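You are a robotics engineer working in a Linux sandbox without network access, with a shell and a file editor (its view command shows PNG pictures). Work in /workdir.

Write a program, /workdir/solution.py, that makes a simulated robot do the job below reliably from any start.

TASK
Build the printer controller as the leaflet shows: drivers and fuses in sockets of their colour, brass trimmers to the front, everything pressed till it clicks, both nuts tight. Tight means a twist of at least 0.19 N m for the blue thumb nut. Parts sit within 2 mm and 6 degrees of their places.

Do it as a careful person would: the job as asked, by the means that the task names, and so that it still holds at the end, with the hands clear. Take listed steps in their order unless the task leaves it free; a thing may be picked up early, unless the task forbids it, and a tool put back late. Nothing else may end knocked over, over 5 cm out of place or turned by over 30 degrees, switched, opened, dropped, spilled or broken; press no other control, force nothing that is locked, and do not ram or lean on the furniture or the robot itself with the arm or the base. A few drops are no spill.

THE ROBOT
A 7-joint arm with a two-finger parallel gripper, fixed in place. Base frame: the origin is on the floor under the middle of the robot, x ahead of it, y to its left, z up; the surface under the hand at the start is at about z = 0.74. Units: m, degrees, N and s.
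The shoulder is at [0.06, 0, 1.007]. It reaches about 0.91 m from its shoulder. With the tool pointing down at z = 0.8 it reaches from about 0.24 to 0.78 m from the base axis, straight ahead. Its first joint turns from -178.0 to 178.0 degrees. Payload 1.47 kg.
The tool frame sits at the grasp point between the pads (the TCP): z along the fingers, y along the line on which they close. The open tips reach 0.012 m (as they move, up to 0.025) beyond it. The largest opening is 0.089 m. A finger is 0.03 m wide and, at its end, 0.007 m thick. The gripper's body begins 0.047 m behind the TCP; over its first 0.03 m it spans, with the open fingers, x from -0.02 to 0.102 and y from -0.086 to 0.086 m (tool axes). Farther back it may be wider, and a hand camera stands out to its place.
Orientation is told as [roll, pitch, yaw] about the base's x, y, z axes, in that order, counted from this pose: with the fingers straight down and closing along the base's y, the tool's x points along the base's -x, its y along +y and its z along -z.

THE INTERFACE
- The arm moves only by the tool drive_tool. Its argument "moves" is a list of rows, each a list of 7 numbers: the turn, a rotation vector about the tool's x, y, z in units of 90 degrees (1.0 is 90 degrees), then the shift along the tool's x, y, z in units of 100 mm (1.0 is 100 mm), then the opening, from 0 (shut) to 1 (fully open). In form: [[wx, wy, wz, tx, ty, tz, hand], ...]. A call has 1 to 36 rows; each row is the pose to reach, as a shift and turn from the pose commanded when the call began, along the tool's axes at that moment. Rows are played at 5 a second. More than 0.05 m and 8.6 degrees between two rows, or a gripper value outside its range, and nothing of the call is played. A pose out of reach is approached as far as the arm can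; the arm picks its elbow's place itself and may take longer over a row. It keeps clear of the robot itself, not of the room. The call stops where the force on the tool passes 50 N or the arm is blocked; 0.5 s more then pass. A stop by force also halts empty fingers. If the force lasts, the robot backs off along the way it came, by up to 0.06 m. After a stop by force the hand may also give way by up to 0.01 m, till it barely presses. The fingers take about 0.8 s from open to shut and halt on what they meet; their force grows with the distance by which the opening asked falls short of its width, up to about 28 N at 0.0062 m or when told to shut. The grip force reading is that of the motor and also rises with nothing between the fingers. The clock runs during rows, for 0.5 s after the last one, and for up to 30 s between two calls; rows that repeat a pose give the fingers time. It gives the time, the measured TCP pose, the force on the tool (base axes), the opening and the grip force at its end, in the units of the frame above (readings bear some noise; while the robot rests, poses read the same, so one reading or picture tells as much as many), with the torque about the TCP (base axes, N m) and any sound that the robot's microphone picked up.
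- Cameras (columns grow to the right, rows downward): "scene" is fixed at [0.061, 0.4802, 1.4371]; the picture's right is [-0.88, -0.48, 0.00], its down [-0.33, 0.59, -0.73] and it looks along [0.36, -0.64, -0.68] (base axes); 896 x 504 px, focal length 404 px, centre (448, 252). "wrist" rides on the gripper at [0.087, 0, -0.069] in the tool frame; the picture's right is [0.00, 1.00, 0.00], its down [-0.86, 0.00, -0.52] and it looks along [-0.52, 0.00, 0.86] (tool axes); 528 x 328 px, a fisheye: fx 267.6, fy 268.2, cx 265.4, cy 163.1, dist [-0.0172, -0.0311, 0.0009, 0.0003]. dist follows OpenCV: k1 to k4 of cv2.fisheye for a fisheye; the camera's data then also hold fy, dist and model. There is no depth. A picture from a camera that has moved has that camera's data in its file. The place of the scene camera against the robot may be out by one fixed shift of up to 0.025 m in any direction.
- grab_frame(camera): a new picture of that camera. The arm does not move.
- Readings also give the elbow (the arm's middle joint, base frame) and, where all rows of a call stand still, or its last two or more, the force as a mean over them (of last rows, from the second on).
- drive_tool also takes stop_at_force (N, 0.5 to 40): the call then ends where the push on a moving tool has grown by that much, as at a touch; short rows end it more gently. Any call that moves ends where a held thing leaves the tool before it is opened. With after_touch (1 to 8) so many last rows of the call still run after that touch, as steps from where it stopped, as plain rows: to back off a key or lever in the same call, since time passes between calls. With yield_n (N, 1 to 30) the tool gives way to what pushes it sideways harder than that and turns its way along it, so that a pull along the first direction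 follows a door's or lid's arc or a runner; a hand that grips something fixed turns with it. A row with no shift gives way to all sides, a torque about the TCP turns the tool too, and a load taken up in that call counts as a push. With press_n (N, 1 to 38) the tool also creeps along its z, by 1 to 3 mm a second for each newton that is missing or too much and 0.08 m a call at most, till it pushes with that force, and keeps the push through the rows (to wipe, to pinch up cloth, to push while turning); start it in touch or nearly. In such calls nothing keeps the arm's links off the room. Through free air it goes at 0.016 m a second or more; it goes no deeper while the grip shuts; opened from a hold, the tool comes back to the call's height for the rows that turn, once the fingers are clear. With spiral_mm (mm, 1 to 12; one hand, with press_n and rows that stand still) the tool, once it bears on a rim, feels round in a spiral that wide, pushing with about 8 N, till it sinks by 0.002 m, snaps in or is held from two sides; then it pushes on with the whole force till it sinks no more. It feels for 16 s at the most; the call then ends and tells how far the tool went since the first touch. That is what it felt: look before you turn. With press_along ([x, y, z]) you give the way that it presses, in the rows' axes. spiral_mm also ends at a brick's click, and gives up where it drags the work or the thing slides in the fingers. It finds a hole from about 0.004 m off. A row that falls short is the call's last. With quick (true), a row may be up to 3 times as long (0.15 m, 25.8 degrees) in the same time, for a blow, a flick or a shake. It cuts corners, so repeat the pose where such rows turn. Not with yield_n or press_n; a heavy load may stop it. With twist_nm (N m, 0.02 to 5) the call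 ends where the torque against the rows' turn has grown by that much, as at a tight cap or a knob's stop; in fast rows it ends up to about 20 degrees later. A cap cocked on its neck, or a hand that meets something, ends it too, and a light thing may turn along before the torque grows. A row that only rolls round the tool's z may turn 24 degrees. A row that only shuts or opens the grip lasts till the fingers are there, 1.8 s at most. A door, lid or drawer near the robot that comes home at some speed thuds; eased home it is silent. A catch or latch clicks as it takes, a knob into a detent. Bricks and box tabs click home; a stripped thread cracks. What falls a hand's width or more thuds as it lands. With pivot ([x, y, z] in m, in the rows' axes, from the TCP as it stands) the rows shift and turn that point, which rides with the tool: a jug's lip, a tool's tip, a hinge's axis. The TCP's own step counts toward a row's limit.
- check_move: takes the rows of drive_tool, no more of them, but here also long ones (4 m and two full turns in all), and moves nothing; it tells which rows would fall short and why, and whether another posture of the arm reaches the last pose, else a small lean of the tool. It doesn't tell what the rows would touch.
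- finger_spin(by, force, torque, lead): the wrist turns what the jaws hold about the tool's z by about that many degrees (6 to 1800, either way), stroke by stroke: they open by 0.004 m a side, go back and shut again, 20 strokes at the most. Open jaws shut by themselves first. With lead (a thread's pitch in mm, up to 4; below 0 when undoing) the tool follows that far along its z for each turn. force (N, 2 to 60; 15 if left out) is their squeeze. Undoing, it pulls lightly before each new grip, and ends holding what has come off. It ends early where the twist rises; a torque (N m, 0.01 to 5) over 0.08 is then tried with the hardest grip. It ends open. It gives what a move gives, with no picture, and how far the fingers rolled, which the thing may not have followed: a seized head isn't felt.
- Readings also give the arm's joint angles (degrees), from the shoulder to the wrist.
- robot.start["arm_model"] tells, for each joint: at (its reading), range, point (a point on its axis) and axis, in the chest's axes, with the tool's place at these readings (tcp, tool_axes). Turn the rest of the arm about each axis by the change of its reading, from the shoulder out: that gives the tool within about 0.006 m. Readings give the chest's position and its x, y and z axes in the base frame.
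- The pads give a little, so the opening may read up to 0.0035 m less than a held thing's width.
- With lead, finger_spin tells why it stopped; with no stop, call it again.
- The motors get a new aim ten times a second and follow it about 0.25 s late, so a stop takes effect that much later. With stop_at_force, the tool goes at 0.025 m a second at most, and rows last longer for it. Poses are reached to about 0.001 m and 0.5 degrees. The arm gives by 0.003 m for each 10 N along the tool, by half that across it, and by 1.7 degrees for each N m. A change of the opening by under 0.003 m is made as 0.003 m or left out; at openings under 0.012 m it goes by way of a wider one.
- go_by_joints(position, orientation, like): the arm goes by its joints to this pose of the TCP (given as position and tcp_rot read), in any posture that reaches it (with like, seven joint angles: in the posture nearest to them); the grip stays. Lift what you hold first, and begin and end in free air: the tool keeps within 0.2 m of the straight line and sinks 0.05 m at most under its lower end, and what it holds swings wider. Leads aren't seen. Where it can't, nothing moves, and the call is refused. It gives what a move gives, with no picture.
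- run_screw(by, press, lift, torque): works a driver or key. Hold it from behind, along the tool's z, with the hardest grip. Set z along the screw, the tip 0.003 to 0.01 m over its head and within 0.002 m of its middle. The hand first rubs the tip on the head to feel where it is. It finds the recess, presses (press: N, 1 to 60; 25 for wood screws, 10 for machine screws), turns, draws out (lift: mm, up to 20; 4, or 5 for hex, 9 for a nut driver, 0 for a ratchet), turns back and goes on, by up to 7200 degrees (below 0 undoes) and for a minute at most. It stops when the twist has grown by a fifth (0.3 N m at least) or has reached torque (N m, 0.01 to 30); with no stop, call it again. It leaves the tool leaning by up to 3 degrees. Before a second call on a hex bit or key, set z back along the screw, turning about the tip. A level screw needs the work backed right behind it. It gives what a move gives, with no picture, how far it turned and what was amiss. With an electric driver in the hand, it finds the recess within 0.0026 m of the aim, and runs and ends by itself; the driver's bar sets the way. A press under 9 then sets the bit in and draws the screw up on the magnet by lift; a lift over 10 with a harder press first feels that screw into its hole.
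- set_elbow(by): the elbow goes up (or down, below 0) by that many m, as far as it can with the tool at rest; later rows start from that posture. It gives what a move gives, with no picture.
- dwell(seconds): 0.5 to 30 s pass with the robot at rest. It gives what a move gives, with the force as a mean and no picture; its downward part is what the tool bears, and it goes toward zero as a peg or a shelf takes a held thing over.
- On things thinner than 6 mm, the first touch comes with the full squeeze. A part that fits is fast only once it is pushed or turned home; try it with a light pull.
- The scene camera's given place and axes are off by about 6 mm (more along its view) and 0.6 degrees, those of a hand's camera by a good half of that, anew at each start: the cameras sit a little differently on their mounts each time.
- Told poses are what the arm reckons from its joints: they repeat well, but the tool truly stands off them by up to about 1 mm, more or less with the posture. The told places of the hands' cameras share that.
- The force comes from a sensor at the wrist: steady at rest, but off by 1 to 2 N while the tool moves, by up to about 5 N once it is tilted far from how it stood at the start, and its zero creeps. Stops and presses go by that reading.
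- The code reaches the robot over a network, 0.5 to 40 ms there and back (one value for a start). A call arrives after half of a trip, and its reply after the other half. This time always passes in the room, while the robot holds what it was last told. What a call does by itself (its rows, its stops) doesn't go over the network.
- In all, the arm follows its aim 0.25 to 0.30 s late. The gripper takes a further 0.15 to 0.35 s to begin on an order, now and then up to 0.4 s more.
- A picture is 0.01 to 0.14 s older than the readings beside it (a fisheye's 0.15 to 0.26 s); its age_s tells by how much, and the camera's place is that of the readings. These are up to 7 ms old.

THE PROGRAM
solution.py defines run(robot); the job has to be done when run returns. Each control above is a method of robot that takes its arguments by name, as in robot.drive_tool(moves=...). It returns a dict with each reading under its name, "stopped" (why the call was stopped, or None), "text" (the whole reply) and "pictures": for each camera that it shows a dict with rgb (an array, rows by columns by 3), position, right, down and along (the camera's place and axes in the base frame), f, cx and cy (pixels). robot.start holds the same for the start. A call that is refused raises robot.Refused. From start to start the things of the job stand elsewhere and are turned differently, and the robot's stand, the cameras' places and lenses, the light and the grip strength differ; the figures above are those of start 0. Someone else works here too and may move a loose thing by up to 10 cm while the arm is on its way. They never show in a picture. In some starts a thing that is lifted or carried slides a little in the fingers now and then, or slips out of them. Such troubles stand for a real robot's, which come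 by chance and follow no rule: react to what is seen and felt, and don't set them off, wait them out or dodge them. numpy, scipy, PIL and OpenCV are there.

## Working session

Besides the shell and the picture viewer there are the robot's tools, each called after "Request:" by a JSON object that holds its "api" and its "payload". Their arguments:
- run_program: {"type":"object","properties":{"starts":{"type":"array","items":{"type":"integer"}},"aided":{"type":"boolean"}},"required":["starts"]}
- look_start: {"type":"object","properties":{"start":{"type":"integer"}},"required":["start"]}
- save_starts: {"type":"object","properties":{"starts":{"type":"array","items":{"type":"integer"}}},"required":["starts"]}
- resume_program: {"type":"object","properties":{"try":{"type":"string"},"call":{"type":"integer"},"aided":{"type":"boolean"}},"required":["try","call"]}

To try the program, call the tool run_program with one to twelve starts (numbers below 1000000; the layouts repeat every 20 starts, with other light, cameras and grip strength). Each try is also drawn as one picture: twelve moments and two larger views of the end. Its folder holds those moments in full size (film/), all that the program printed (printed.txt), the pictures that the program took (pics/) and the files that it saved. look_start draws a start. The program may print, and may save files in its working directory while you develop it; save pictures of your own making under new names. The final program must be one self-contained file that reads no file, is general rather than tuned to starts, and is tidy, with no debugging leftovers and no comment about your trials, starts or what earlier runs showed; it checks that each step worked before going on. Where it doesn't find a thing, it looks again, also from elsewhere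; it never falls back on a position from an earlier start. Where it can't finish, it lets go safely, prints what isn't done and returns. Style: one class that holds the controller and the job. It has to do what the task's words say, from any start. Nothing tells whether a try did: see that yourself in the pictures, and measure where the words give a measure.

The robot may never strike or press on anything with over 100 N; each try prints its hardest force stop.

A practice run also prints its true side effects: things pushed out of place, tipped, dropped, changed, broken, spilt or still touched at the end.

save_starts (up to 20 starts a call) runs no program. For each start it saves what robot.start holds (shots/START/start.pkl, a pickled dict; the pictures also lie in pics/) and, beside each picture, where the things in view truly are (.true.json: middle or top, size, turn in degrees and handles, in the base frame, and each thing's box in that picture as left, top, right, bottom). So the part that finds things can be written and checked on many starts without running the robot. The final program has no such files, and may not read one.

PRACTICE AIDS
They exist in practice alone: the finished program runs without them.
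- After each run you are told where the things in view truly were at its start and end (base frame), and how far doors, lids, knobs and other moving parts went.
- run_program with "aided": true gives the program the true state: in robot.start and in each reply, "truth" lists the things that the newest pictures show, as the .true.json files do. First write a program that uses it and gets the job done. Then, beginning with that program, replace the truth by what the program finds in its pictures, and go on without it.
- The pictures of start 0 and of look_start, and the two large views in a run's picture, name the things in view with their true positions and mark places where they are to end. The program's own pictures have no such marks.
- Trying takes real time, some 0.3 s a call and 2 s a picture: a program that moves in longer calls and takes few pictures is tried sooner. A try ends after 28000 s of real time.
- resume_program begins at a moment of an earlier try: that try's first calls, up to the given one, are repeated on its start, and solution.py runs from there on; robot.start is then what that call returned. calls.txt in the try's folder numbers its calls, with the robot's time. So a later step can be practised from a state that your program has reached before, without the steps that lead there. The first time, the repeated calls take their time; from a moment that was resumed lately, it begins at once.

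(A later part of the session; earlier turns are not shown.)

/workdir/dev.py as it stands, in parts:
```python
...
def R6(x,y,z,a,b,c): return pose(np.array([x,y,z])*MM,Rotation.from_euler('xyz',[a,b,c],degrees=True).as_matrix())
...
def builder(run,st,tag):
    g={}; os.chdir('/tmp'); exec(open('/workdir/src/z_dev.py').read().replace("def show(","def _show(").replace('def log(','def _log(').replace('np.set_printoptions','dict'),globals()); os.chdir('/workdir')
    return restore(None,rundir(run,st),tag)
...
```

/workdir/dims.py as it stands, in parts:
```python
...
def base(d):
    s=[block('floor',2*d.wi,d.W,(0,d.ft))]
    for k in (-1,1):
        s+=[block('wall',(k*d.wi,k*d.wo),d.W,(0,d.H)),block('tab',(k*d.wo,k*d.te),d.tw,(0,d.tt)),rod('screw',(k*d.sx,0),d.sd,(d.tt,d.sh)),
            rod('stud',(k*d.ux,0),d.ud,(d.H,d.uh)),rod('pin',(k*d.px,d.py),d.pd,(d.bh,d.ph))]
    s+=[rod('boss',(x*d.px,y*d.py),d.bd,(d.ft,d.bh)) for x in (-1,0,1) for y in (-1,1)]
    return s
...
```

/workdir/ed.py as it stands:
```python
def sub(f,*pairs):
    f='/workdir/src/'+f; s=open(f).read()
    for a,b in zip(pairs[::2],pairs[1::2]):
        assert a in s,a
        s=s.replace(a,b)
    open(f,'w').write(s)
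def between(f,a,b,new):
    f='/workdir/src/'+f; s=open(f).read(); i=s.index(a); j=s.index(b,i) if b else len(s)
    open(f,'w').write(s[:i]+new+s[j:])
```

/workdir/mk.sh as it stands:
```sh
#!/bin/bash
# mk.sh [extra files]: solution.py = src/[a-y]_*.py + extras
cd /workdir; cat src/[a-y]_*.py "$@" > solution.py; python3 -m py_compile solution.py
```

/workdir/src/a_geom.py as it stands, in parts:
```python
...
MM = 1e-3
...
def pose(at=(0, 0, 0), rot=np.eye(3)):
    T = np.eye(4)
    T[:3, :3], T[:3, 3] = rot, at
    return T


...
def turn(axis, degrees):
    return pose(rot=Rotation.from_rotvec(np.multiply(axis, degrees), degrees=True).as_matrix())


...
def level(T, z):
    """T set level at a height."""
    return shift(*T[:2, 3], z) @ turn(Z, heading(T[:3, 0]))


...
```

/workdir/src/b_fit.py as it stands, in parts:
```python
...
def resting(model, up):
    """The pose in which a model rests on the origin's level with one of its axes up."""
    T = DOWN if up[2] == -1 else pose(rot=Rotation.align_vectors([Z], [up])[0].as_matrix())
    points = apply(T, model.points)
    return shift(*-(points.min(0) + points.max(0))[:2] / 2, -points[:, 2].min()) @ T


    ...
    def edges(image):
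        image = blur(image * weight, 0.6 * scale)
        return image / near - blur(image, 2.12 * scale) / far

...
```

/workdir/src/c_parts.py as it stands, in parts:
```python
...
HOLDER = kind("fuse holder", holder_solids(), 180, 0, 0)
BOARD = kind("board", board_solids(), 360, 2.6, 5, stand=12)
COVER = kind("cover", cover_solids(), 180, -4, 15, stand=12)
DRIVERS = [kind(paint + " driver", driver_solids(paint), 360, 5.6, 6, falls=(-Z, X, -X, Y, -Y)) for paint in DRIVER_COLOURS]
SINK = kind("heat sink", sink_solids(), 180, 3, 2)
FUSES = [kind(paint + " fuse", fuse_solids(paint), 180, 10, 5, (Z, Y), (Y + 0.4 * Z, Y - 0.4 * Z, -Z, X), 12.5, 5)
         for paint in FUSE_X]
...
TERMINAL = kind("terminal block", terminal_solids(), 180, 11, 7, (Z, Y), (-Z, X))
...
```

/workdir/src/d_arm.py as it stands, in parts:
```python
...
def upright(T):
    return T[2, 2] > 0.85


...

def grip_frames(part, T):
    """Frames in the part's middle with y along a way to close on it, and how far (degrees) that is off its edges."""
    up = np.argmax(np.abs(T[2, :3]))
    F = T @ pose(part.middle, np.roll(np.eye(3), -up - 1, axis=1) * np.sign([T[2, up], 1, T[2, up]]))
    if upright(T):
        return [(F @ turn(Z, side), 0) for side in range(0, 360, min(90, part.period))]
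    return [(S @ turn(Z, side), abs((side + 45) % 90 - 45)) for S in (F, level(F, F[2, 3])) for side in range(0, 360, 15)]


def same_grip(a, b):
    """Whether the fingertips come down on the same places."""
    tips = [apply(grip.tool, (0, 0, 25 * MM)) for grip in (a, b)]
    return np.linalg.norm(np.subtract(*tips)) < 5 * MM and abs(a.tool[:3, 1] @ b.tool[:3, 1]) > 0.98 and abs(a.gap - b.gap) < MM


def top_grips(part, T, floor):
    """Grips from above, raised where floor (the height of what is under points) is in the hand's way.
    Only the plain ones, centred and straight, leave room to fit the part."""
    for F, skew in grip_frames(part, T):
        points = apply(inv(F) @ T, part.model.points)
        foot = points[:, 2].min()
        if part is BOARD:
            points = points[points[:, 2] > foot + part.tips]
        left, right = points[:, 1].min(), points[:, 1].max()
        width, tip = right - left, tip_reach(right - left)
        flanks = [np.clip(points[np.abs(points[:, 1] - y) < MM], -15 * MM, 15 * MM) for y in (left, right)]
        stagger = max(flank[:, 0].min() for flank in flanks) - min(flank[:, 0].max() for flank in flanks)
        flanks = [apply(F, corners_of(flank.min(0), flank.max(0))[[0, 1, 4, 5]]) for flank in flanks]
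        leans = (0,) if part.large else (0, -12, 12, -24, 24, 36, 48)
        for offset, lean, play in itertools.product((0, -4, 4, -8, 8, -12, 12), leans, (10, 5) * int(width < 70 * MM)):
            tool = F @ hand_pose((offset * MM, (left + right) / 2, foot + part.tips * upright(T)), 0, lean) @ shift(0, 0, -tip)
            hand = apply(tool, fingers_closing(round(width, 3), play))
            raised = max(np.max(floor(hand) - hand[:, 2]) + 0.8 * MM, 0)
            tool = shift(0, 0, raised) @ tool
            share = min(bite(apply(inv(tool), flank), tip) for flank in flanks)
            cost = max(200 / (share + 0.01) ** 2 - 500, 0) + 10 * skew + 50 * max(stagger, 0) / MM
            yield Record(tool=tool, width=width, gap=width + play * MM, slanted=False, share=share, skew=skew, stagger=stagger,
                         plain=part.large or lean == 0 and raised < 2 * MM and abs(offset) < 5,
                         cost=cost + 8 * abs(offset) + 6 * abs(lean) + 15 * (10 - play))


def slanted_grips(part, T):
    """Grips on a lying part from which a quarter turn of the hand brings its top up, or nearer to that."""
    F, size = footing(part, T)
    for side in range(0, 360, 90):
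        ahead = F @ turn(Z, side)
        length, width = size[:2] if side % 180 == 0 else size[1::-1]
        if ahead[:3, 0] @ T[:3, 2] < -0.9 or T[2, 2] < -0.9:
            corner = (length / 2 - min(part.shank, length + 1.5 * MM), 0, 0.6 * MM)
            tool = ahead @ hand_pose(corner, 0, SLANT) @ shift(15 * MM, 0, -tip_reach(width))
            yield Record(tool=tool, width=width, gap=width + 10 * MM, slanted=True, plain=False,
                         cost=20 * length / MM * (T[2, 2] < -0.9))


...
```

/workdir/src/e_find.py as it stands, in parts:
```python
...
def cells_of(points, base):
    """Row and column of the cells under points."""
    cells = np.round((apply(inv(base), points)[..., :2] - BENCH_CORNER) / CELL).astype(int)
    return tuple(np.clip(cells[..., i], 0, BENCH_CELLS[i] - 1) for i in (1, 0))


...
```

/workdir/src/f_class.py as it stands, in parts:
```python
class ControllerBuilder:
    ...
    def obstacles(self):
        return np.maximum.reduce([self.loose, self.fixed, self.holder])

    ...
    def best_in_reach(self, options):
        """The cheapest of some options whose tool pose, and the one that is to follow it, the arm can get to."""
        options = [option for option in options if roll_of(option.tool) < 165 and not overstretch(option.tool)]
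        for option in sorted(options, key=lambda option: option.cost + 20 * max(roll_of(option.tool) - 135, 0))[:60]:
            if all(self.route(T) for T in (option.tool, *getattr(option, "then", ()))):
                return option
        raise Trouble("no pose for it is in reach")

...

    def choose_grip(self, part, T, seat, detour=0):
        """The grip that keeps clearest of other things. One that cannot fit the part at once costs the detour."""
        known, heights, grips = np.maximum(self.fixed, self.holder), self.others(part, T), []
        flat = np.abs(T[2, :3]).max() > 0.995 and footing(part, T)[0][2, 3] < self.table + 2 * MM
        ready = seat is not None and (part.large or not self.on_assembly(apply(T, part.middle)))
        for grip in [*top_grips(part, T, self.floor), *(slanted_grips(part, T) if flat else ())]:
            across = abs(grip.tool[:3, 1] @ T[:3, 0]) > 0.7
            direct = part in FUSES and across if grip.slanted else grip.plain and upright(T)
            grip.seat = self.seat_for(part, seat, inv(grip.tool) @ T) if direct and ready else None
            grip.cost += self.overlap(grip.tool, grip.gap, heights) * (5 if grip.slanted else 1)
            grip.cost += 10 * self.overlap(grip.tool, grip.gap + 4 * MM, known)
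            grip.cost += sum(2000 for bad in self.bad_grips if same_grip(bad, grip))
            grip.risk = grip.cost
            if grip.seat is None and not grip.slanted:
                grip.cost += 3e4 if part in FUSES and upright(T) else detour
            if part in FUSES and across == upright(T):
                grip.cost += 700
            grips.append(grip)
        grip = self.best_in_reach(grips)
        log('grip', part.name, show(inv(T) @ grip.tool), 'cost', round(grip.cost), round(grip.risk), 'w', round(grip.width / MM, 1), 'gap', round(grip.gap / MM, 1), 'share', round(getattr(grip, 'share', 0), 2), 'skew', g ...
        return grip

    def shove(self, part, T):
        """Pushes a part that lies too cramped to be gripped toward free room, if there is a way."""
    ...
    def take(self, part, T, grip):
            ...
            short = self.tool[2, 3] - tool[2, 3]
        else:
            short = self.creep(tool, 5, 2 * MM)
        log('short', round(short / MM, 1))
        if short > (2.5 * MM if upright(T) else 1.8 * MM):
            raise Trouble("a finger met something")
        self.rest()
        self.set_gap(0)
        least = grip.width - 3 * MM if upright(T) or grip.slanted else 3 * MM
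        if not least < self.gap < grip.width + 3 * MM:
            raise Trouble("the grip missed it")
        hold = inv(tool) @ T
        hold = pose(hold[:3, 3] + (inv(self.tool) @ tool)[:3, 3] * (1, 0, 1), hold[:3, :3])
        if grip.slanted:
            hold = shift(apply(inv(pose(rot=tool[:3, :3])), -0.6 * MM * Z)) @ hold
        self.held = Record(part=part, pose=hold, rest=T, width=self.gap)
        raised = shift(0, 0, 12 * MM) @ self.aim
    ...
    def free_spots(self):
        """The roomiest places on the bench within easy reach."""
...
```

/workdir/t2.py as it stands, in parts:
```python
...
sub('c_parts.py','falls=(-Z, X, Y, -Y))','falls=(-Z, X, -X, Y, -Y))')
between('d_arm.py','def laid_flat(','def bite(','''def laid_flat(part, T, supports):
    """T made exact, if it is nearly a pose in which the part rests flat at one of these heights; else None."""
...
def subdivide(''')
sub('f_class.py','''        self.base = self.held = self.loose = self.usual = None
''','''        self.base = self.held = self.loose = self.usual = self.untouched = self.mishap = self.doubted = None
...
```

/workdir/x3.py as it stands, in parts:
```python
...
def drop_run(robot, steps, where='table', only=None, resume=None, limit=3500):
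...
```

```bash
cd /workdir; sed -i 's/board_solids(), 360, 2.6, 5/board_solids(), 360, 2.2, 5/' src/c_parts.py; cat > t.py <<'EOF'
from dev import *
import time
b=builder('027',21,13)
b.best_in_reach=lambda o:min(o,key=lambda x:x.cost)
def stop(*a): raise KeyError
b.mend_posture=stop
def L(*a): return b.base@R6(*a)
cases=[(SINK,L(17,18,17,0,0,0)),(SINK,L(17,18,23,90,0,0)),(SINK,L(10,38,0,0,0,40)),(DRIVERS[0],L(-60,-42,0,0,0,45)),(DRIVERS[0],L(-95,40,0,0,0,45)@resting(DRIVERS[0].model,X)),(FUSES[0],L(-20,-3,12.6,0,0,0)@resting(FUSES[0].model,Y)),(FUSES[0],L(-20,40,0,0,0,20)@resting(FUSES[0].model,Y)),(TERMINAL,L(70,-43,0,0,0,50)@resting(TERMINAL.model,Y)),(TERMINAL,L(90,0,12.6,0,0,90)@resting(TERMINAL.model,Y))]
for p,T in cases:
    t=time.time(); g=b.choose_grip(p,T,None); t1=time.time()
    try: b.shove(p,T)
    except KeyError: pass
    print('   time',round(t1-t,1),round(time.time()-t1,1))
EOF
python3 t.py 2>&1 | cut -c1-170
```

```text
/workdir/t.py:10: UserWarning: Gimbal lock detected. Setting third angle to zero since it is not possible to uniquely determine all angles.
  t=time.time(); g=b.choose_grip(p,T,None); t1=time.time()
grip heat sink [0.0, 0.0, 47.0, 180.0, 0.0, 0.0] cost 1999500 1999500 w 13.0 gap 23.0 share 0.0 skew 0 -13  
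shoves 8
shove [17.0, -5.5, 46.8, 180.0, 0.0, 90.0] [ 0.01 45.    0.  ] 389
   time 0.3 0.4
grip heat sink [-0.0, 41.0, 5.8, 90.0, -90.0, 0.0] cost 1999500 1999500 w 13.0 gap 23.0 share 0.0 skew 0 -12  
shoves 8
shove [17.0, 35.0, 46.8, -180.0, 0.0, -90.0] [ -0.01 -25.     0.  ] 1765
   time 3.9 0.3
grip heat sink [18.9, 0.0, 32.6, 180.0, -36.0, 180.0] cost 237061 237061 w 13.0 gap 18.0 share 0.02 skew 0 -13  
shoves 20
shove [28.2, 48.0, 25.8, -180.0, 0.0, -90.0] [-45.     0.01   0.  ] 2113
   time 0.3 0.3
grip red driver [0.0, -18.8, 28.9, 180.0, -48.0, 90.0] cost 4497 4497 w 15.2 gap 20.2 share 0.2 skew 0 -20  
shoves 40
shove [-37.5, -46.3, 25.8, 180.0, 0.0, -75.0] [-24.15  -6.46   0.  ] 703
   time 0.3 0.4
grip red driver [18.5, 6.0, -4.5, 90.0, -60.0, -90.0] cost 409 409 w 21.8 gap 31.8 share 0.83 skew 30 0  
shoves 18
shove [-114.7, 45.1, 26.8, 180.0, 0.0, 105.0] [43.47 11.63  0.  ] 425
   time 3.8 0.5
grip red fuse [0.0, 49.0, 9.5, 90.0, -90.0, 0.0] cost 1999500 1999500 w 18.8 gap 28.8 share 0.0 skew 0 -12  
shoves 0
   time 3.7 0.4
grip red fuse [-0.0, 23.6, -2.5, 90.0, -90.0, 0.0] cost 2137 2137 w 18.8 gap 23.8 share 0.27 skew 0 -12  
shoves 22
shove [9.1, 40.0, 25.8, 180.0, 0.0, 180.0] [-25.     0.01   0.  ] 1841
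   time 3.9 0.4
grip terminal block [-1.6, 25.2, 12.9, 78.3, 43.8, -16.7] cost 6675 6675 w 28.6 gap 33.6 share 0.5 skew 45 1  
shoves 10
shove [40.6, -50.9, 25.8, 180.0, 0.0, 15.0] [24.15  6.46  0.  ] 2079
   time 3.6 0.4
grip terminal block [0.0, 51.0, 10.5, 90.0, -90.0, 0.0] cost 1999500 1999500 w 21.0 gap 31.0 share 0.0 skew 0 -13  
shoves 0
   time 3.8 0.3
```

```bash
cd /workdir; cat > e1.py <<'EOF'
from ed import *
between('d_arm.py', 'def grip_frames(part, T):', 'def same_grip(a, b):', '''def grip_frames(part, T, any_way):
    """Frames in the part's middle with y along a way to close on it, and how far (degrees) that is off its edges."""
    up = np.argmax(np.abs(T[2, :3]))
    F = T @ pose(part.middle, np.roll(np.eye(3), -up - 1, axis=1) * np.sign([T[2, up], 1, T[2, up]]))
    if not any_way:
        return [(F @ turn(Z, side), 0) for side in range(0, 360, min(90, part.period))]
    frames = [F] if F[2, 2] > 0.999 else [F, level(F, F[2, 3])]
    return [(S @ turn(Z, side), abs((side + 45) % 90 - 45)) for S in frames for side in range(0, 360, 15)]


''')
sub('d_arm.py', 'def top_grips(part, T, floor):', 'def top_grips(part, T, floor, any_way):', 'in grip_frames(part, T):', 'in grip_frames(part, T, any_way):',
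'''slanted=False, share=share, skew=skew, stagger=stagger,''', '''slanted=False, share=share, skew=skew, stagger=stagger, square=not any_way,''',
'plain=part.large or lean == 0 and raised < 2 * MM and abs(offset) < 5,', 'plain=part.large or not any_way and lean == 0 and raised < 2 * MM and abs(offset) < 5,',
'slanted=True, plain=False,', 'slanted=True, plain=False, square=True,')
sub('f_class.py', 'def choose_grip(self, part, T, seat, detour=0):', 'def choose_grip(self, part, T, seat, detour=0, any_way=False):',
'top_grips(part, T, self.floor)', 'top_grips(part, T, self.floor, any_way)',
'''        grip = self.best_in_reach(grips)
''', '''        grip = self.best_in_reach(grips)
        if grip.risk > 1500 and not any_way and not part.large:
            return min(grip, self.choose_grip(part, T, seat, detour, True), key=lambda grip: grip.cost)
''',
'least = grip.width - 3 * MM if upright(T) or grip.slanted else 3 * MM', 'least = grip.width - 3 * MM if grip.slanted or grip.square and upright(T) else 3 * MM')
EOF
python3 e1.py; python3 t.py 2>&1 | cut -c1-170 | grep -v "Warn\|t=time"
cat > x1.py <<'EOF'
def run(robot):
    drop_run(robot, [1, 3, 5, 6, 8, 10, 11, 12, 13, 14, 15, 17, 18, 19], where='over', limit=4000)
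EOF
./mk.sh src/z_dev.py x3.py x1.py
```

```text
  return min(grip, self.choose_grip(part, T, seat, detour, True), key=lambda grip: grip.cost)
grip heat sink [0.0, 0.0, 47.0, 180.0, 0.0, 0.0] cost 1999500 1999500 w 13.0 gap 23.0 share 0.0 skew 0 -13  
shoves 8
shove [17.0, -5.5, 46.8, 180.0, 0.0, 90.0] [ 0.01 45.    0.  ] 389
   time 2.4 0.4
grip heat sink [-0.0, 41.0, 5.8, 90.0, -90.0, 0.0] cost 1999500 1999500 w 13.0 gap 23.0 share 0.0 skew 0 -12  
shoves 8
shove [17.0, 35.0, 46.8, -180.0, 0.0, -90.0] [ -0.01 -25.     0.  ] 1765
   time 2.5 0.4
grip heat sink [8.5, 8.5, 28.3, -180.0, 0.0, -135.0] cost 576 576 w 18.4 gap 28.4 share 0.67 skew 45 0  
shoves 20
shove [28.2, 48.0, 25.8, -180.0, 0.0, -90.0] [-45.     0.01   0.  ] 2113
   time 2.7 0.5
grip red driver [-10.4, -6.0, 30.7, 180.0, 0.0, 30.0] cost 612 612 w 25.2 gap 35.2 share 0.85 skew 30 3  
shoves 40
shove [-37.5, -46.3, 25.8, 180.0, 0.0, -75.0] [-24.15  -6.46   0.  ] 703
   time 3.0 0.5
grip red driver [18.5, 6.0, -4.5, 90.0, -60.0, -90.0] cost 409 409 w 21.8 gap 31.8 share 0.83 skew 30 0  
shoves 18
shove [-114.7, 45.1, 26.8, 180.0, 0.0, 105.0] [43.47 11.63  0.  ] 425
   time 2.5 0.5
grip red fuse [0.0, 49.0, 9.5, 90.0, -90.0, 0.0] cost 1999500 1999500 w 18.8 gap 28.8 share 0.0 skew 0 -12  
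shoves 0
   time 2.4 0.4
grip red fuse [0.0, 23.6, -2.5, 90.0, -90.0, 0.0] cost 2137 2137 w 18.8 gap 23.8 share 0.27 skew 0 -12  
shoves 22
shove [9.1, 40.0, 25.8, 180.0, 0.0, 180.0] [-25.     0.01   0.  ] 1841
   time 2.4 0.4
grip terminal block [-1.6, 25.2, 12.9, 78.3, 43.8, -16.7] cost 6675 6675 w 28.6 gap 33.6 share 0.5 skew 45 1  
shoves 10
shove [40.6, -50.9, 25.8, 180.0, 0.0, 15.0] [24.15  6.46  0.  ] 2079
   time 2.1 0.4
grip terminal block [0.0, 51.0, 10.5, 90.0, -90.0, 0.0] cost 1999500 1999500 w 21.0 gap 31.0 share 0.0 skew 0 -13  
shoves 0
   time 2.4 0.5
```

Request:
{"api": "run_program", "payload": {"starts": [84,89,94,90], "aided": true}}

```text
start 84: the program ran to its end; ended at 6 s after 13 calls; force stops 0; side effects: none; picture: runs/035_start84/film.png
truly, at the start (base frame, m): controller cover middle [0.422, 0.556, 0.756], turned -50.0 degrees; controller board middle [0.152, 0.459, 0.757], turned -42.0 degrees; red stepper driver middle [0.438, 0.203, 0.746], turned -17.0 degrees; green stepper driver middle [0.384, 0.291, 0.746], turned 88.0 degrees; purple stepper driver middle [0.403, 0.144, 0.746], turned -31.0 degrees; white stepper driver middle [0.422, 0.272, 0.746], turned -78.0 degrees; blue stepper driver middle [0.241, 0.298, 0.746], turned -48.0 degrees; small heat sink middle [0.256, 0.377, 0.746], turned 3.0 degrees; small heat sink middle [0.283, 0.59, 0.746], turned 30.0 degrees; small heat sink middle [0.43, 0.455, 0.746], turned -33.0 degrees; small heat sink middle [0.511, 0.302, 0.746], turned -23.0 degrees; small heat sink middle [0.425, 0.319, 0.746], turned 44.0 degrees; radio module middle [0.666, 0.428, 0.747], turned 120.0 degrees; red fuse middle [0.207, 0.626, 0.747], turned 166.0 degrees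; yellow fuse middle [0.177, 0.573, 0.755], turned -45.0 degrees; green terminal block middle [0.287, 0.423, 0.745], turned -100.0 degrees
truly, at the end (base frame, m): controller cover middle [0.422, 0.556, 0.756], turned -50.0 degrees; controller board middle [0.152, 0.459, 0.757], turned -42.0 degrees; red stepper driver middle [0.438, 0.203, 0.746], turned -17.0 degrees; green stepper driver middle [0.384, 0.291, 0.746], turned 88.0 degrees; purple stepper driver middle [0.403, 0.144, 0.746], turned -31.0 degrees; white stepper driver middle [0.422, 0.272, 0.746], turned -78.0 degrees; blue stepper driver middle [0.241, 0.298, 0.746], turned -48.0 degrees; small heat sink middle [0.256, 0.377, 0.746], turned 3.0 degrees; small heat sink middle [0.283, 0.59, 0.746], turned 30.0 degrees; small heat sink middle [0.43, 0.455, 0.746], turned -33.0 degrees; small heat sink middle [0.511, 0.302, 0.746], turned -23.0 degrees; small heat sink middle [0.425, 0.319, 0.746], turned 44.0 degrees; radio module middle [0.666, 0.428, 0.747], turned 120.0 degrees; red fuse middle [0.207, 0.626, 0.747], turned 166.0 degrees; yellow fuse middle [0.177, 0.573, 0.755], turned -45.0 degrees; green terminal block middle [0.287, 0.423, 0.745], turned -100.0 degrees
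no pose for it is in reach

start 89: the program ran to its end; ended at 5980 s after 4000 calls; force stops 0; side effects: ctl driver4 on the floor; picture: runs/035_start89/film.png
truly, at the start (base frame, m): controller cover middle [0.42, 0.49, 0.756], turned -45.0 degrees; controller board middle [0.207, 0.349, 0.757], turned -45.0 degrees; red stepper driver middle [0.484, 0.177, 0.746], turned 127.0 degrees; green stepper driver middle [0.284, 0.228, 0.746], turned 113.0 degrees; purple stepper driver middle [0.508, 0.15, 0.746], turned -32.0 degrees; white stepper driver middle [0.354, 0.198, 0.746], turned -15.0 degrees; blue stepper driver middle [0.432, 0.114, 0.746], turned -63.0 degrees; small heat sink middle [0.202, 0.267, 0.746], turned -68.0 degrees; small heat sink middle [0.34, 0.315, 0.746], turned 108.0 degrees; small heat sink middle [0.35, 0.268, 0.746], turned -11.0 degrees; radio module middle [0.451, 0.0, 0.747], turned 142.0 degrees; red fuse middle [0.244, 0.499, 0.755], turned -45.0 degrees; yellow fuse middle [0.255, 0.431, 0.743], turned 118.0 degrees; green terminal block middle [0.366, 0.457, 0.745], turned -81.0 degrees; green terminal block middle [0.292, 0.597, 0.745], turned 81.0 degrees; cover fan middle [0.407, 0.23, 0.745], turned 160.0 degrees
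truly, at the end (base frame, m): controller cover middle [0.42, 0.49, 0.756], turned -45.0 degrees; controller board middle [0.387, 0.352, 0.756], turned -45.0 degrees; red stepper driver middle [0.35, 0.41, 0.761], turned -45.0 degrees; green stepper driver middle [0.374, 0.386, 0.761], turned -45.0 degrees; purple stepper driver middle [0.398, 0.362, 0.761], turned -45.0 degrees; white stepper driver middle [0.422, 0.338, 0.761], turned -45.0 degrees; small heat sink middle [0.375, 0.388, 0.773], turned -45.0 degrees; small heat sink middle [0.351, 0.412, 0.773], turned 135.0 degrees; small heat sink middle [0.352, 0.441, 0.746], turned 151.0 degrees; small heat sink middle [0.463, 0.334, 0.746], turned 56.0 degrees; small heat sink middle [0.423, 0.34, 0.773], turned 135.0 degrees; radio module middle [0.451, 0.0, 0.747], turned 142.0 degrees; red fuse middle [0.244, 0.499, 0.755], turned -45.0 degrees; green terminal block middle [0.351, 0.469, 0.745], turned -86.0 degrees; green terminal block middle [0.292, 0.597, 0.745], turned 81.0 degrees; cover fan middle [0.407, 0.23, 0.745], turned 160.0 degrees
board: it slipped out of the fingers
red driver: it slipped out of the fingers
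purple driver: it slipped out of the fingers
purple driver: it had to be pushed into the open
blue driver: it slipped out of the fingers
blue driver: the grip missed it
blue driver: it was not found
blue driver: it was not found
blue driver: it was not found
FAILED blue driver
heat sink: it slipped out of the fingers
heat sink: a finger met something
heat sink: a finger met something
heat sink: it had to be pushed into the open
heat sink: a finger met something
heat sink: a finger met something
heat sink: a finger met something
heat sink: it had to be pushed into the open
heat sink: a finger met something
heat sink: a finger met something
heat sink: a finger met something
heat sink: a finger met something
heat sink: a finger met something
heat sink: a finger met something
heat sink: a finger met something
heat sink: a finger met something
heat sink: a finger met something
heat sink: a finger met something
heat sink: a finger met something
heat sink: a finger met something
heat sink: a finger met something
FAILED heat sink
heat sink: it slipped out of the fingers

  File "solution.py", line 1118, in play
    reply = self.note(self.robot.drive_tool(moves=self.rows(poses), **options))
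                      ~~~~~~~~~~~~~~~~~~~~~^^^^^^^^^^^^^^^^^^^^^^^^^^^^^^^^^^^
  File "solution.py", line 1935, in call
    if self.n > LIMIT[0]: raise KeyboardInterrupt('call limit')
                          ^^^^^^^^^^^^^^^^^^^^^^^^^^^^^^^^^^^^^
KeyboardInterrupt: call limit

start 94: the program ran to its end; ended at 5922 s after 4000 calls; force stops 25, the hardest at 50 N; side effects: ctl block0 is still touched; picture: runs/035_start94/film.png
truly, at the start (base frame, m): controller cover middle [0.594, 0.025, 0.756], turned -90.0 degrees; controller board middle [0.349, 0.149, 0.757], turned -88.0 degrees; red stepper driver middle [0.374, -0.166, 0.746], turned -80.0 degrees; green stepper driver middle [0.365, -0.004, 0.746], turned -82.0 degrees; purple stepper driver middle [0.281, -0.204, 0.746], turned -82.0 degrees; white stepper driver middle [0.394, -0.051, 0.746], turned -72.0 degrees; blue stepper driver middle [0.317, 0.0, 0.746], turned -92.0 degrees; small heat sink middle [0.411, -0.111, 0.746], turned -111.0 degrees; small heat sink middle [0.317, -0.147, 0.746], turned 34.0 degrees; small heat sink middle [0.5, -0.218, 0.746], turned -112.0 degrees; small heat sink middle [0.535, -0.121, 0.746], turned 62.0 degrees; small heat sink middle [0.419, -0.012, 0.746], turned -99.0 degrees; radio module middle [0.417, 0.027, 0.747], turned 96.0 degrees; red fuse middle [0.475, 0.23, 0.755], turned -90.0 degrees; yellow fuse middle [0.446, 0.239, 0.747], turned -77.0 degrees; green terminal block middle [0.52, 0.174, 0.745], turned -58.0 degrees
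truly, at the end (base frame, m): controller cover middle [0.595, 0.025, 0.756], turned -90.0 degrees; controller board middle [0.473, 0.025, 0.756], turned -90.0 degrees; red stepper driver middle [0.487, 0.093, 0.761], turned -90.0 degrees; green stepper driver middle [0.487, 0.059, 0.761], turned -90.0 degrees; white stepper driver middle [0.488, -0.009, 0.761], turned -90.0 degrees; blue stepper driver middle [0.37, -0.145, 0.746], turned -75.0 degrees; small heat sink middle [0.411, -0.111, 0.746], turned -111.0 degrees; small heat sink middle [0.489, 0.093, 0.773], turned 90.0 degrees; small heat sink middle [0.489, 0.025, 0.773], turned -90.0 degrees; small heat sink middle [0.489, 0.059, 0.773], turned 91.0 degrees; red fuse middle [0.455, 0.062, 0.764], turned -90.0 degrees; yellow fuse middle [0.455, -0.012, 0.764], turned 90.0 degrees; green terminal block middle [0.367, -0.168, 0.809], turned 122.0 degrees; green terminal block middle [0.549, 0.224, 0.745], turned -112.0 degrees; cover fan middle [0.434, -0.161, 0.745], turned -105.0 degrees; blue thumb nut middle [0.618, -0.147, 0.746], turned -126.0 degrees
red driver: it slipped out of the fingers
red driver: it had to be pushed into the open
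purple driver: it slipped out of the fingers
purple driver: it is no longer where it was
purple driver: a finger met something
purple driver: a finger met something
purple driver: it had to be pushed into the open
purple driver: it is no longer where it was
blue driver: it slipped out of the fingers
blue driver: it did not stay where it was put
blue driver: it did not stay where it was put
blue driver: it was not found
blue driver: it was not found
blue driver: it was not found
FAILED blue driver
heat sink: it slipped out of the fingers
heat sink: it slipped out of the fingers
heat sink: a pose is out of reach
heat sink: a pose is out of reach
heat sink: a pose is out of reach
heat sink: a pose is out of reach
heat sink: a pose is out of reach
heat sink: a pose is out of reach
heat sink: a pose is out of reach
heat sink: a pose is out of reach
heat sink: a pose is out of reach
heat sink: a pose is out of reach
heat sink: a pose is out of reach
heat sink: a pose is out of reach
FAILED heat sink
heat sink: a pose is out of reach
heat sink: a pose is out of reach
heat sink: a pose is out of reach
heat sink: a pose is out of reach
heat sink: a pose is out of reach
heat sink: a pose is out of reach
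heat sink: a pose is out of reach
heat sink: a pose is out of reach
heat sink: a pose is out of reach
heat sink: a pose is out of reach
heat sink: a pose is out of reach
heat sink: a pose is out of reach
FAILED heat sink
red fuse: it slipped out of the fingers
radio module: it slipped out of the fingers
terminal block: it slipped out of the fingers

  File "solution.py", line 1118, in play
    reply = self.note(self.robot.drive_tool(moves=self.rows(poses), **options))
                      ~~~~~~~~~~~~~~~~~~~~~^^^^^^^^^^^^^^^^^^^^^^^^^^^^^^^^^^^
  File "solution.py", line 1935, in call
    if self.n > LIMIT[0]: raise KeyboardInterrupt('call limit')
                          ^^^^^^^^^^^^^^^^^^^^^^^^^^^^^^^^^^^^^
KeyboardInterrupt: call limit

start 90: the program ran to its end; ended at 6075 s after 4000 calls; force stops 3, the hardest at 50 N; side effects: none; picture: runs/035_start90/film.png
truly, at the start (base frame, m): controller cover middle [0.325, 0.587, 0.756], turned -50.0 degrees; controller board middle [0.108, 0.474, 0.757], turned -38.0 degrees; red stepper driver middle [0.286, 0.307, 0.746], turned -10.0 degrees; green stepper driver middle [0.212, 0.392, 0.746], turned -18.0 degrees; purple stepper driver middle [0.281, 0.203, 0.746], turned -14.0 degrees; white stepper driver middle [0.187, 0.3, 0.746], turned -7.0 degrees; blue stepper driver middle [0.332, 0.228, 0.746], turned -16.0 degrees; small heat sink middle [0.262, 0.361, 0.746], turned 112.0 degrees; small heat sink middle [0.47, 0.428, 0.746], turned -179.0 degrees; small heat sink middle [0.304, 0.254, 0.746], turned 19.0 degrees; small heat sink middle [0.303, 0.383, 0.746], turned 77.0 degrees; small heat sink middle [0.493, 0.381, 0.746], turned 141.0 degrees; radio module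 middle [0.515, 0.437, 0.747], turned 47.0 degrees; red fuse middle [0.138, 0.605, 0.755], turned -45.0 degrees; yellow fuse middle [0.107, 0.573, 0.755], turned -45.0 degrees; green terminal block middle [0.203, 0.707, 0.745], turned 149.0 degrees
truly, at the end (base frame, m): controller cover middle [0.281, 0.459, 0.788], turned 135.0 degrees; controller board middle [0.281, 0.458, 0.756], turned -45.0 degrees; small heat sink middle [0.293, 0.47, 0.773], turned 135.0 degrees; radio module middle [0.269, 0.446, 0.761], turned 135.0 degrees; cover fan middle [0.281, 0.46, 0.793], turned 45.0 degrees; blue thumb nut middle [0.443, 0.494, 0.746], turned 106.0 degrees; blue thumb nut middle [0.428, 0.399, 0.746], turned -37.0 degrees; cover rest middle [0.325, 0.587, 0.746], turned -50.0 degrees; circuit board rest middle [0.108, 0.474, 0.746], turned -38.0 degrees; leaflet middle [0.525, 0.632, 0.873], turned -47.0 degrees; bed glue tube middle [0.458, 0.161, 0.782], turned -45.0 degrees; drive shaft middle [0.055, 0.748, 0.787], turned -45.0 degrees; grey thumb nut middle [-0.001, 0.713, 0.746], turned -45.0 degrees; tall pillar middle [0.108, 0.808, 0.776], turned -45.0 degrees; sensor case middle [0.407, 0.11, 0.764], turned -45.0 degrees; white tray middle [0.589, 0.235, 0.751], turned -45.0 degrees
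red driver: it slipped out of the fingers
purple driver: it slipped out of the fingers
blue driver: it slipped out of the fingers
heat sink: it slipped out of the fingers
heat sink: it slipped out of the fingers
heat sink: it had to be pushed into the open
heat sink: it slipped out of the fingers
red fuse: it slipped out of the fingers
yellow fuse: it slipped out of the fingers
yellow fuse: it did not stay where it was put
yellow fuse: it is no longer where it was
radio module: it slipped out of the fingers
terminal block: it slipped out of the fingers
terminal block: it slipped out of the fingers
fan: it slipped out of the fingers
fan: it did not click
fan: it did not click
fan: it did not click
fan: it did not click
fan: it did not click
fan: it did not click
fan: it did not click
fan: it did not click
fan: it did not click
lution.py", line 1206, in route
    if "every row is in reach" in self.robot.check_move(moves=self.rows(poses))["text"]:
                                  ~~~~~~~~~~~~~~~~~~~~~^^^^^^^^^^^^^^^^^^^^^^^^
  File "solution.py", line 1935, in call
    if self.n > LIMIT[0]: raise KeyboardInterrupt('call limit')
                          ^^^^^^^^^^^^^^^^^^^^^^^^^^^^^^^^^^^^^
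KeyboardInterrupt: call limit
```

```bash
cd /workdir; cat runs/035_start84/log.txt | cut -c1-230 | head -30; ./nt 035 89 "" 190 | grep -v "^in hand\|^hover\|^truth in\|^touched\|^offered\|^ranked" | awk '/checkpoint 1 /,/checkpoint 6 /' | head -75
```

```text
3 _dropping_play<follow 17 59.5 454.3 1090.1 [-0.1, 24.8, -89.9] F [-0.3, 0.1, -0.8] g 88.9 q7 -5
5 picture 0 go_see<find_base<prepare
6 check best_in_reach<go_see row 8, 9, 10, 11 (row 8: the arm would meet the robot's body; short by 0.01 m and 1.0 degrees; another posture o
7 check best_in_reach<go_see row 8, 9, 10, 11, 12 (row 8: the arm would meet the robot's body; short by 0.019 m and 2.0 degrees; no clear pos
8 check best_in_reach<go_see row 11, 12 (row 11: the arm would meet the robot's body; short by 0.03 m and 3.0 degrees; another posture of the
9 check best_in_reach<go_see row 8, 9, 10, 11, 12, 13 (row 8: the arm would meet the robot's body; short by 0.03 m and 3.0 degrees; another p
10 check best_in_reach<go_see row 8, 9, 10, 11 (row 8: the arm would meet the robot's body; short by 0.023 m and 3.0 degrees; no clear posture
11 check best_in_reach<go_see row 9, 10, 11, 12 (row 9: the arm would meet the robot's body; short by 0.028 m and 3.0 degrees; another posture
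12 check best_in_reach<go_see row 9, 10, 11, 12 (row 9: the arm would meet the robot's body; short by 0.031 m and 3.0 degrees; another posture
13 check best_in_reach<go_see row 13 (row 13: the arm would meet the robot's body; short by 0.014 m and 1.0 degrees; no clear posture reaches 
# END Traceback (most recent call last):
  File "solution.py", line 1995, in dev_run
    b = ControllerBuilder(Spy(robot)); b.prepare()
                                       ~~~~~~~~~^^
  File "solution.py", line 1872, in prepare
    self.base = self.calibrate(BASE, self.find_base())
                                     ~~~~~~~~~~~~~~^^
  File "solution.py", line 1307, in find_base
    view = self.go_see(point, 0.45, [angle], [25, 10])
  File "solution.py", line 1277, in go_see
    self.travel(self.best_in_reach(Record(tool=self.sight_pose(point + away * outward, distance, side, tilt),
                ~~~~~~~~~~~~~~~~~~^^^^^^^^^^^^^^^^^^^^^^^^^^^^^^^^^^^^^^^^^^^^^^^^^^^^^^^^^^^^^^^^^^^^^^^^^^^
                                          cost=1000 * rank) for rank, (away, side, tilt) in enumerate(stances)).tool)
                                          ^^^^^^^^^^^^^^^^^^^^^^^^^^^^^^^^^^^^^^^^^^^^^^^^^^^^^^^^^^^^^^^^^^^^^
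  File "solution.py", line 1245, in best_in_reach
    raise Trouble("no pose for it is in reach")
<run_path>.Trouble: no pose for it is in reach

==== checkpoint 1 call 320 real 323 sim 243
inspect red driver [484.1 177.6 739.8 -0.2 -0.1 126.3] 0.79 0.92 True
grip red driver [0.0 -0.0 30.9 180.0 0.0 0.0] cost 777 777 w 20.3 gap 30.3 share 0.39 skew 0 -15 direct
short -0.4
INJECTED drop red driver at [-68.3 29.3 38.6]
TROUBLE red driver it slipped out of the fingers
stray red driver [-60. 44. 7.] 0.97
inspect red driver [374.4 425.1 739.6 0.3 0.0 -41.0] 0.73 0.66 True
 truth stray [[-60.2 42.4 6. ] 4 0] found [-60.6 42. 5.8]
grip red driver [-0.0 4.0 30.9 180.0 0.0 90.0] cost 1411 1411 w 15.2 gap 20.2 share 0.36 skew 0 -20 direct
short 1.4
pressed [-0. -0.2 -0.2] True
==== checkpoint 2 call 432 real 449 sim 346
inspect green driver [284.2 227.9 739.8 -0.5 0.0 112.2] 0.77 0.75 True
grip green driver [-0.0 0.0 30.9 180.0 0.0 180.0] cost 777 777 w 20.3 gap 30.3 share 0.39 skew 0 -15 direct
short 0.5
pressed [-0.2 0.1 -0. ] False
tips touch [-0.1 0.4 0.3]
pushed [0.7 0.8 -1.5] True
==== checkpoint 3 call 486 real 514 sim 402
inspect purple driver [507.6 149.6 739.7 -1.1 -0.5 -32.5] 0.77 0.88 True
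grip purple driver [0.0 -0.0 30.9 180.0 0.0 180.0] cost 777 777 w 20.3 gap 30.3 share 0.39 skew 0 -15 direct
short -0.1
INJECTED drop purple driver at [-0. 14.5 39.1]
TROUBLE purple driver it slipped out of the fingers
stray purple driver [20. 42. 7.] 0.93
inspect purple driver [431.5 367.2 751.3 -175.1 0.3 67.7] 0.53 0.66 True
 truth [-0.2 -0.3 0.2] 68.0 175
 truth stray [[20.4 41.3 6. ] 113 175] found [20.3 41.6 5.8]
grip purple driver [12.0 -0.0 -14.4 -0.0 0.0 0.0] cost 525 225 w 20.3 gap 30.3 share 0.55 skew 0 -15 
short -0.1
put down [549.6 257.0 751.7 -180.0 -0.0 45.0] cost 12777 touch -0.1
inspect purple driver [550.1 257.2 751.1 -175.1 1.3 44.7] 0.79 0.9 True
 truth [0.2 -0.5 0.2] 45.0 175
grip purple driver [-0.0 -0.0 -14.4 -0.0 0.0 0.0] cost 3000 0 w 20.3 gap 30.3 share 0.83 skew 0 -15 
short -1.0
put down [454.1 63.6 751.7 -180.0 -0.0 -75.0] cost 22971 touch -0.0
inspect purple driver [454.0 64.1 751.9 -176.2 -0.7 -74.1] 0.78 0.91 True
 truth [0.7 -0. 0.1] -74.0 175
grip purple driver [-23.1 -0.0 -14.5 -0.0 60.0 -0.0] cost 304 304 w 20.3 gap 30.3 share 0 skew 0 0 slanted 
slant touch -0.948180502674032
short -0.0
put down [498.9 342.2 747.8 90.0 88.6 -135.0] cost 25643 touch 0.4
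inspect purple driver [497.8 342.2 746.8 -83.1 87.5 48.8] 0.75 0.82 True
 truth [0.4 -0.6 0.4] 132.0 90
grip purple driver [-18.6 -0.0 27.6 -180.0 30.0 -180.0] cost 24466 24466 w 20.3 gap 30.3 share 0 skew 0 0 slanted 
shoves 376
shove [95.8 75.9 25.8 180.0 0.0 105.2] [-24.1 -6.6 0. ] 104
TROUBLE purple driver it had to be pushed into the open
stray purple driver [78. 74. 7.] 0.94
inspect purple driver [497.0 342.9 747.1 -80.3 88.8 51.8] 0.64 0.76 True
 truth [0.1 -0.3 0.5] 132.0 90
 truth stray [[78.2 71.2 8. ] 177 90] found [78. 71.3 7.5]
grip purple driver [-18.6 -0.0 5.8 -90.0 -0.0 -90.0] cost 300 0 w 11.7 gap 21.7 share 0.83 skew 0 -16 
short 0.4
put down [378.5 94.9 747.6 172.9 90.0 -157.1] cost 465 touch 0.1
inspect purple driver [376.4 96.0 746.8 100.4 89.6 128.5] 0.68 0.83 True
 truth [0.3 0.2 0.4] 29.0 90
grip purple driver [-18.5 -0.0 5.8 -90.0 0.0 -90.0] cost 3000 0 w 11.7 gap 21.7 share 0.83 skew 0 -16 
short -0.5
put down [538.4 313.8 747.6 141.8 90.0 -83.2] cost 7855 touch 0.3
inspect purple driver [538.8 313.1 747.3 120.2 88.8 -106.5] 0.58 0.75 True
 truth [0.3 -0.8 0.4] 134.0 90
grip purple driver [-18.6 0.0 27.6 180.0 30.0 180.0] cost 389 389 w 20.3 gap 30.3 share 0 skew 0 0 slanted 
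slant touch -1.0161326233086276
short -0.9
put down [366.8 134.6 740.1 0.7 0.0 -150.0] cost -728 touch 1.3
inspect purple driver [368.1 135.5 740.1 -1.1 0.9 -150.3] 0.76 0.84 True
grip purple driver [-0.0 -0.0 30.9 -180.0 0.0 90.0] cost 777 777 w 15.2 gap 25.2 share 0.39 skew 0 -20 direct
short 0.3
pressed [-0.2 0.9 -0.3] False
tips touch [0.2 0.6 0.4]
pushed [0.7 0.9 -1.3] True
==== checkpoint 4 call 860 real 942 sim 737
inspect white driver [354.0 197.5 739.6 0.1 -0.6 -15.1] 0.9 0.94 True
```

```bash
cd /workdir
awk '/checkpoint 3 /,/checkpoint 4 /' runs/035_start89/log.txt | grep " check " | sed 's/row [0-9, ]*(row [0-9]*://' | cut -d' ' -f3- | cut -c1-90 | sed 's/short by.*//' | sort | uniq -c; ./nt 035 89 "" 190 | grep -v "^in hand\|^truth in\|^touched\|^offered\|^ranked" | awk '/checkpoint 5 /,/checkpoint 6 /' | head -22
```

```text
      1 best_in_reach<choose_place  joint 7 at its end (1 is at the shoulder); 
      1 best_in_reach<choose_place  the arm is stretched; 
==== checkpoint 5 call 907 real 1009 sim 787
inspect blue driver [432.0 113.9 739.9 -0.5 -1.2 -63.0] 0.83 0.89 True
grip blue driver [-0.0 -0.0 30.9 180.0 0.0 0.0] cost 777 777 w 20.3 gap 30.3 share 0.39 skew 0 -15 direct
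hover [432.0 114.3 740.0 -0.0 -0.0 -63.1] 0.77 'off' [0. 0.1]
short 0.0
INJECTED drop blue driver at [68.3 26. 38.7]
TROUBLE blue driver it slipped out of the fingers
stray blue driver [46. 78. 7.] 0.97
inspect blue driver [473.4 370.3 751.5 -175.8 -0.9 -8.2] 0.68 0.88 True
 truth [0.5 -0.5 0.2] -8.0 175
 truth stray [[48.5 73.9 6. ] 37 175] found [47.8 73.9 5.8]
grip blue driver [0.0 -0.0 -14.4 0.0 0.0 -90.0] cost 300 0 w 15.2 gap 25.2 share 0.92 skew 0 -20 
hover [473.7 371.9 751.7 -180.0 -0.0 -8.5] 0.44 'off' [0.1 1.3]
short 0.7
put down [467.1 113.1 751.7 -180.0 -0.0 -30.0] cost 6777 touch -0.4
inspect blue driver [466.9 111.6 751.4 -175.9 -1.9 -30.3] 0.71 0.91 True
 truth [-0.3 0.2 0.2] -30.0 175
grip blue driver [0.0 -0.0 -14.4 -0.0 0.0 180.0] cost 3000 0 w 20.3 gap 30.3 share 0.83 skew 0 -15 
hover [467.2 111.9 751.7 -180.0 -0.0 -32.1] 0.61 'off' [-0.1 0.1]
short -0.3
put down [403.3 86.5 751.7 -180.0 -0.0 -135.0] cost 9201 touch -0.1
inspect blue driver [402.6 87.0 751.5 -174.6 -0.7 -135.3] 0.77 0.9 True
```

```bash
cd /workdir; cat > t.py <<'EOF'
from dev import *
b=builder('035',89,3)
def hm(h): return cv2.applyColorMap(np.uint8(np.clip(np.sqrt(h/0.13),0,1)*255),cv2.COLORMAP_JET)
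im=cv2.resize(hm(b.obstacles()),None,fx=2.5,fy=2.5,interpolation=cv2.INTER_NEAREST)
for p,m in b.free_spots():
    r,c=cells_of(p,b.base); cv2.circle(im,(int(c*2.5),int(r*2.5)),5,(255,255,255),1); cv2.putText(im,'%d'%(m*1000),(int(c*2.5),int(r*2.5)),0,0.4,(255,255,255))
cv2.imwrite('v/a.png',im[100:800])
EOF
python3 t.py
```

```text
(no output)
```

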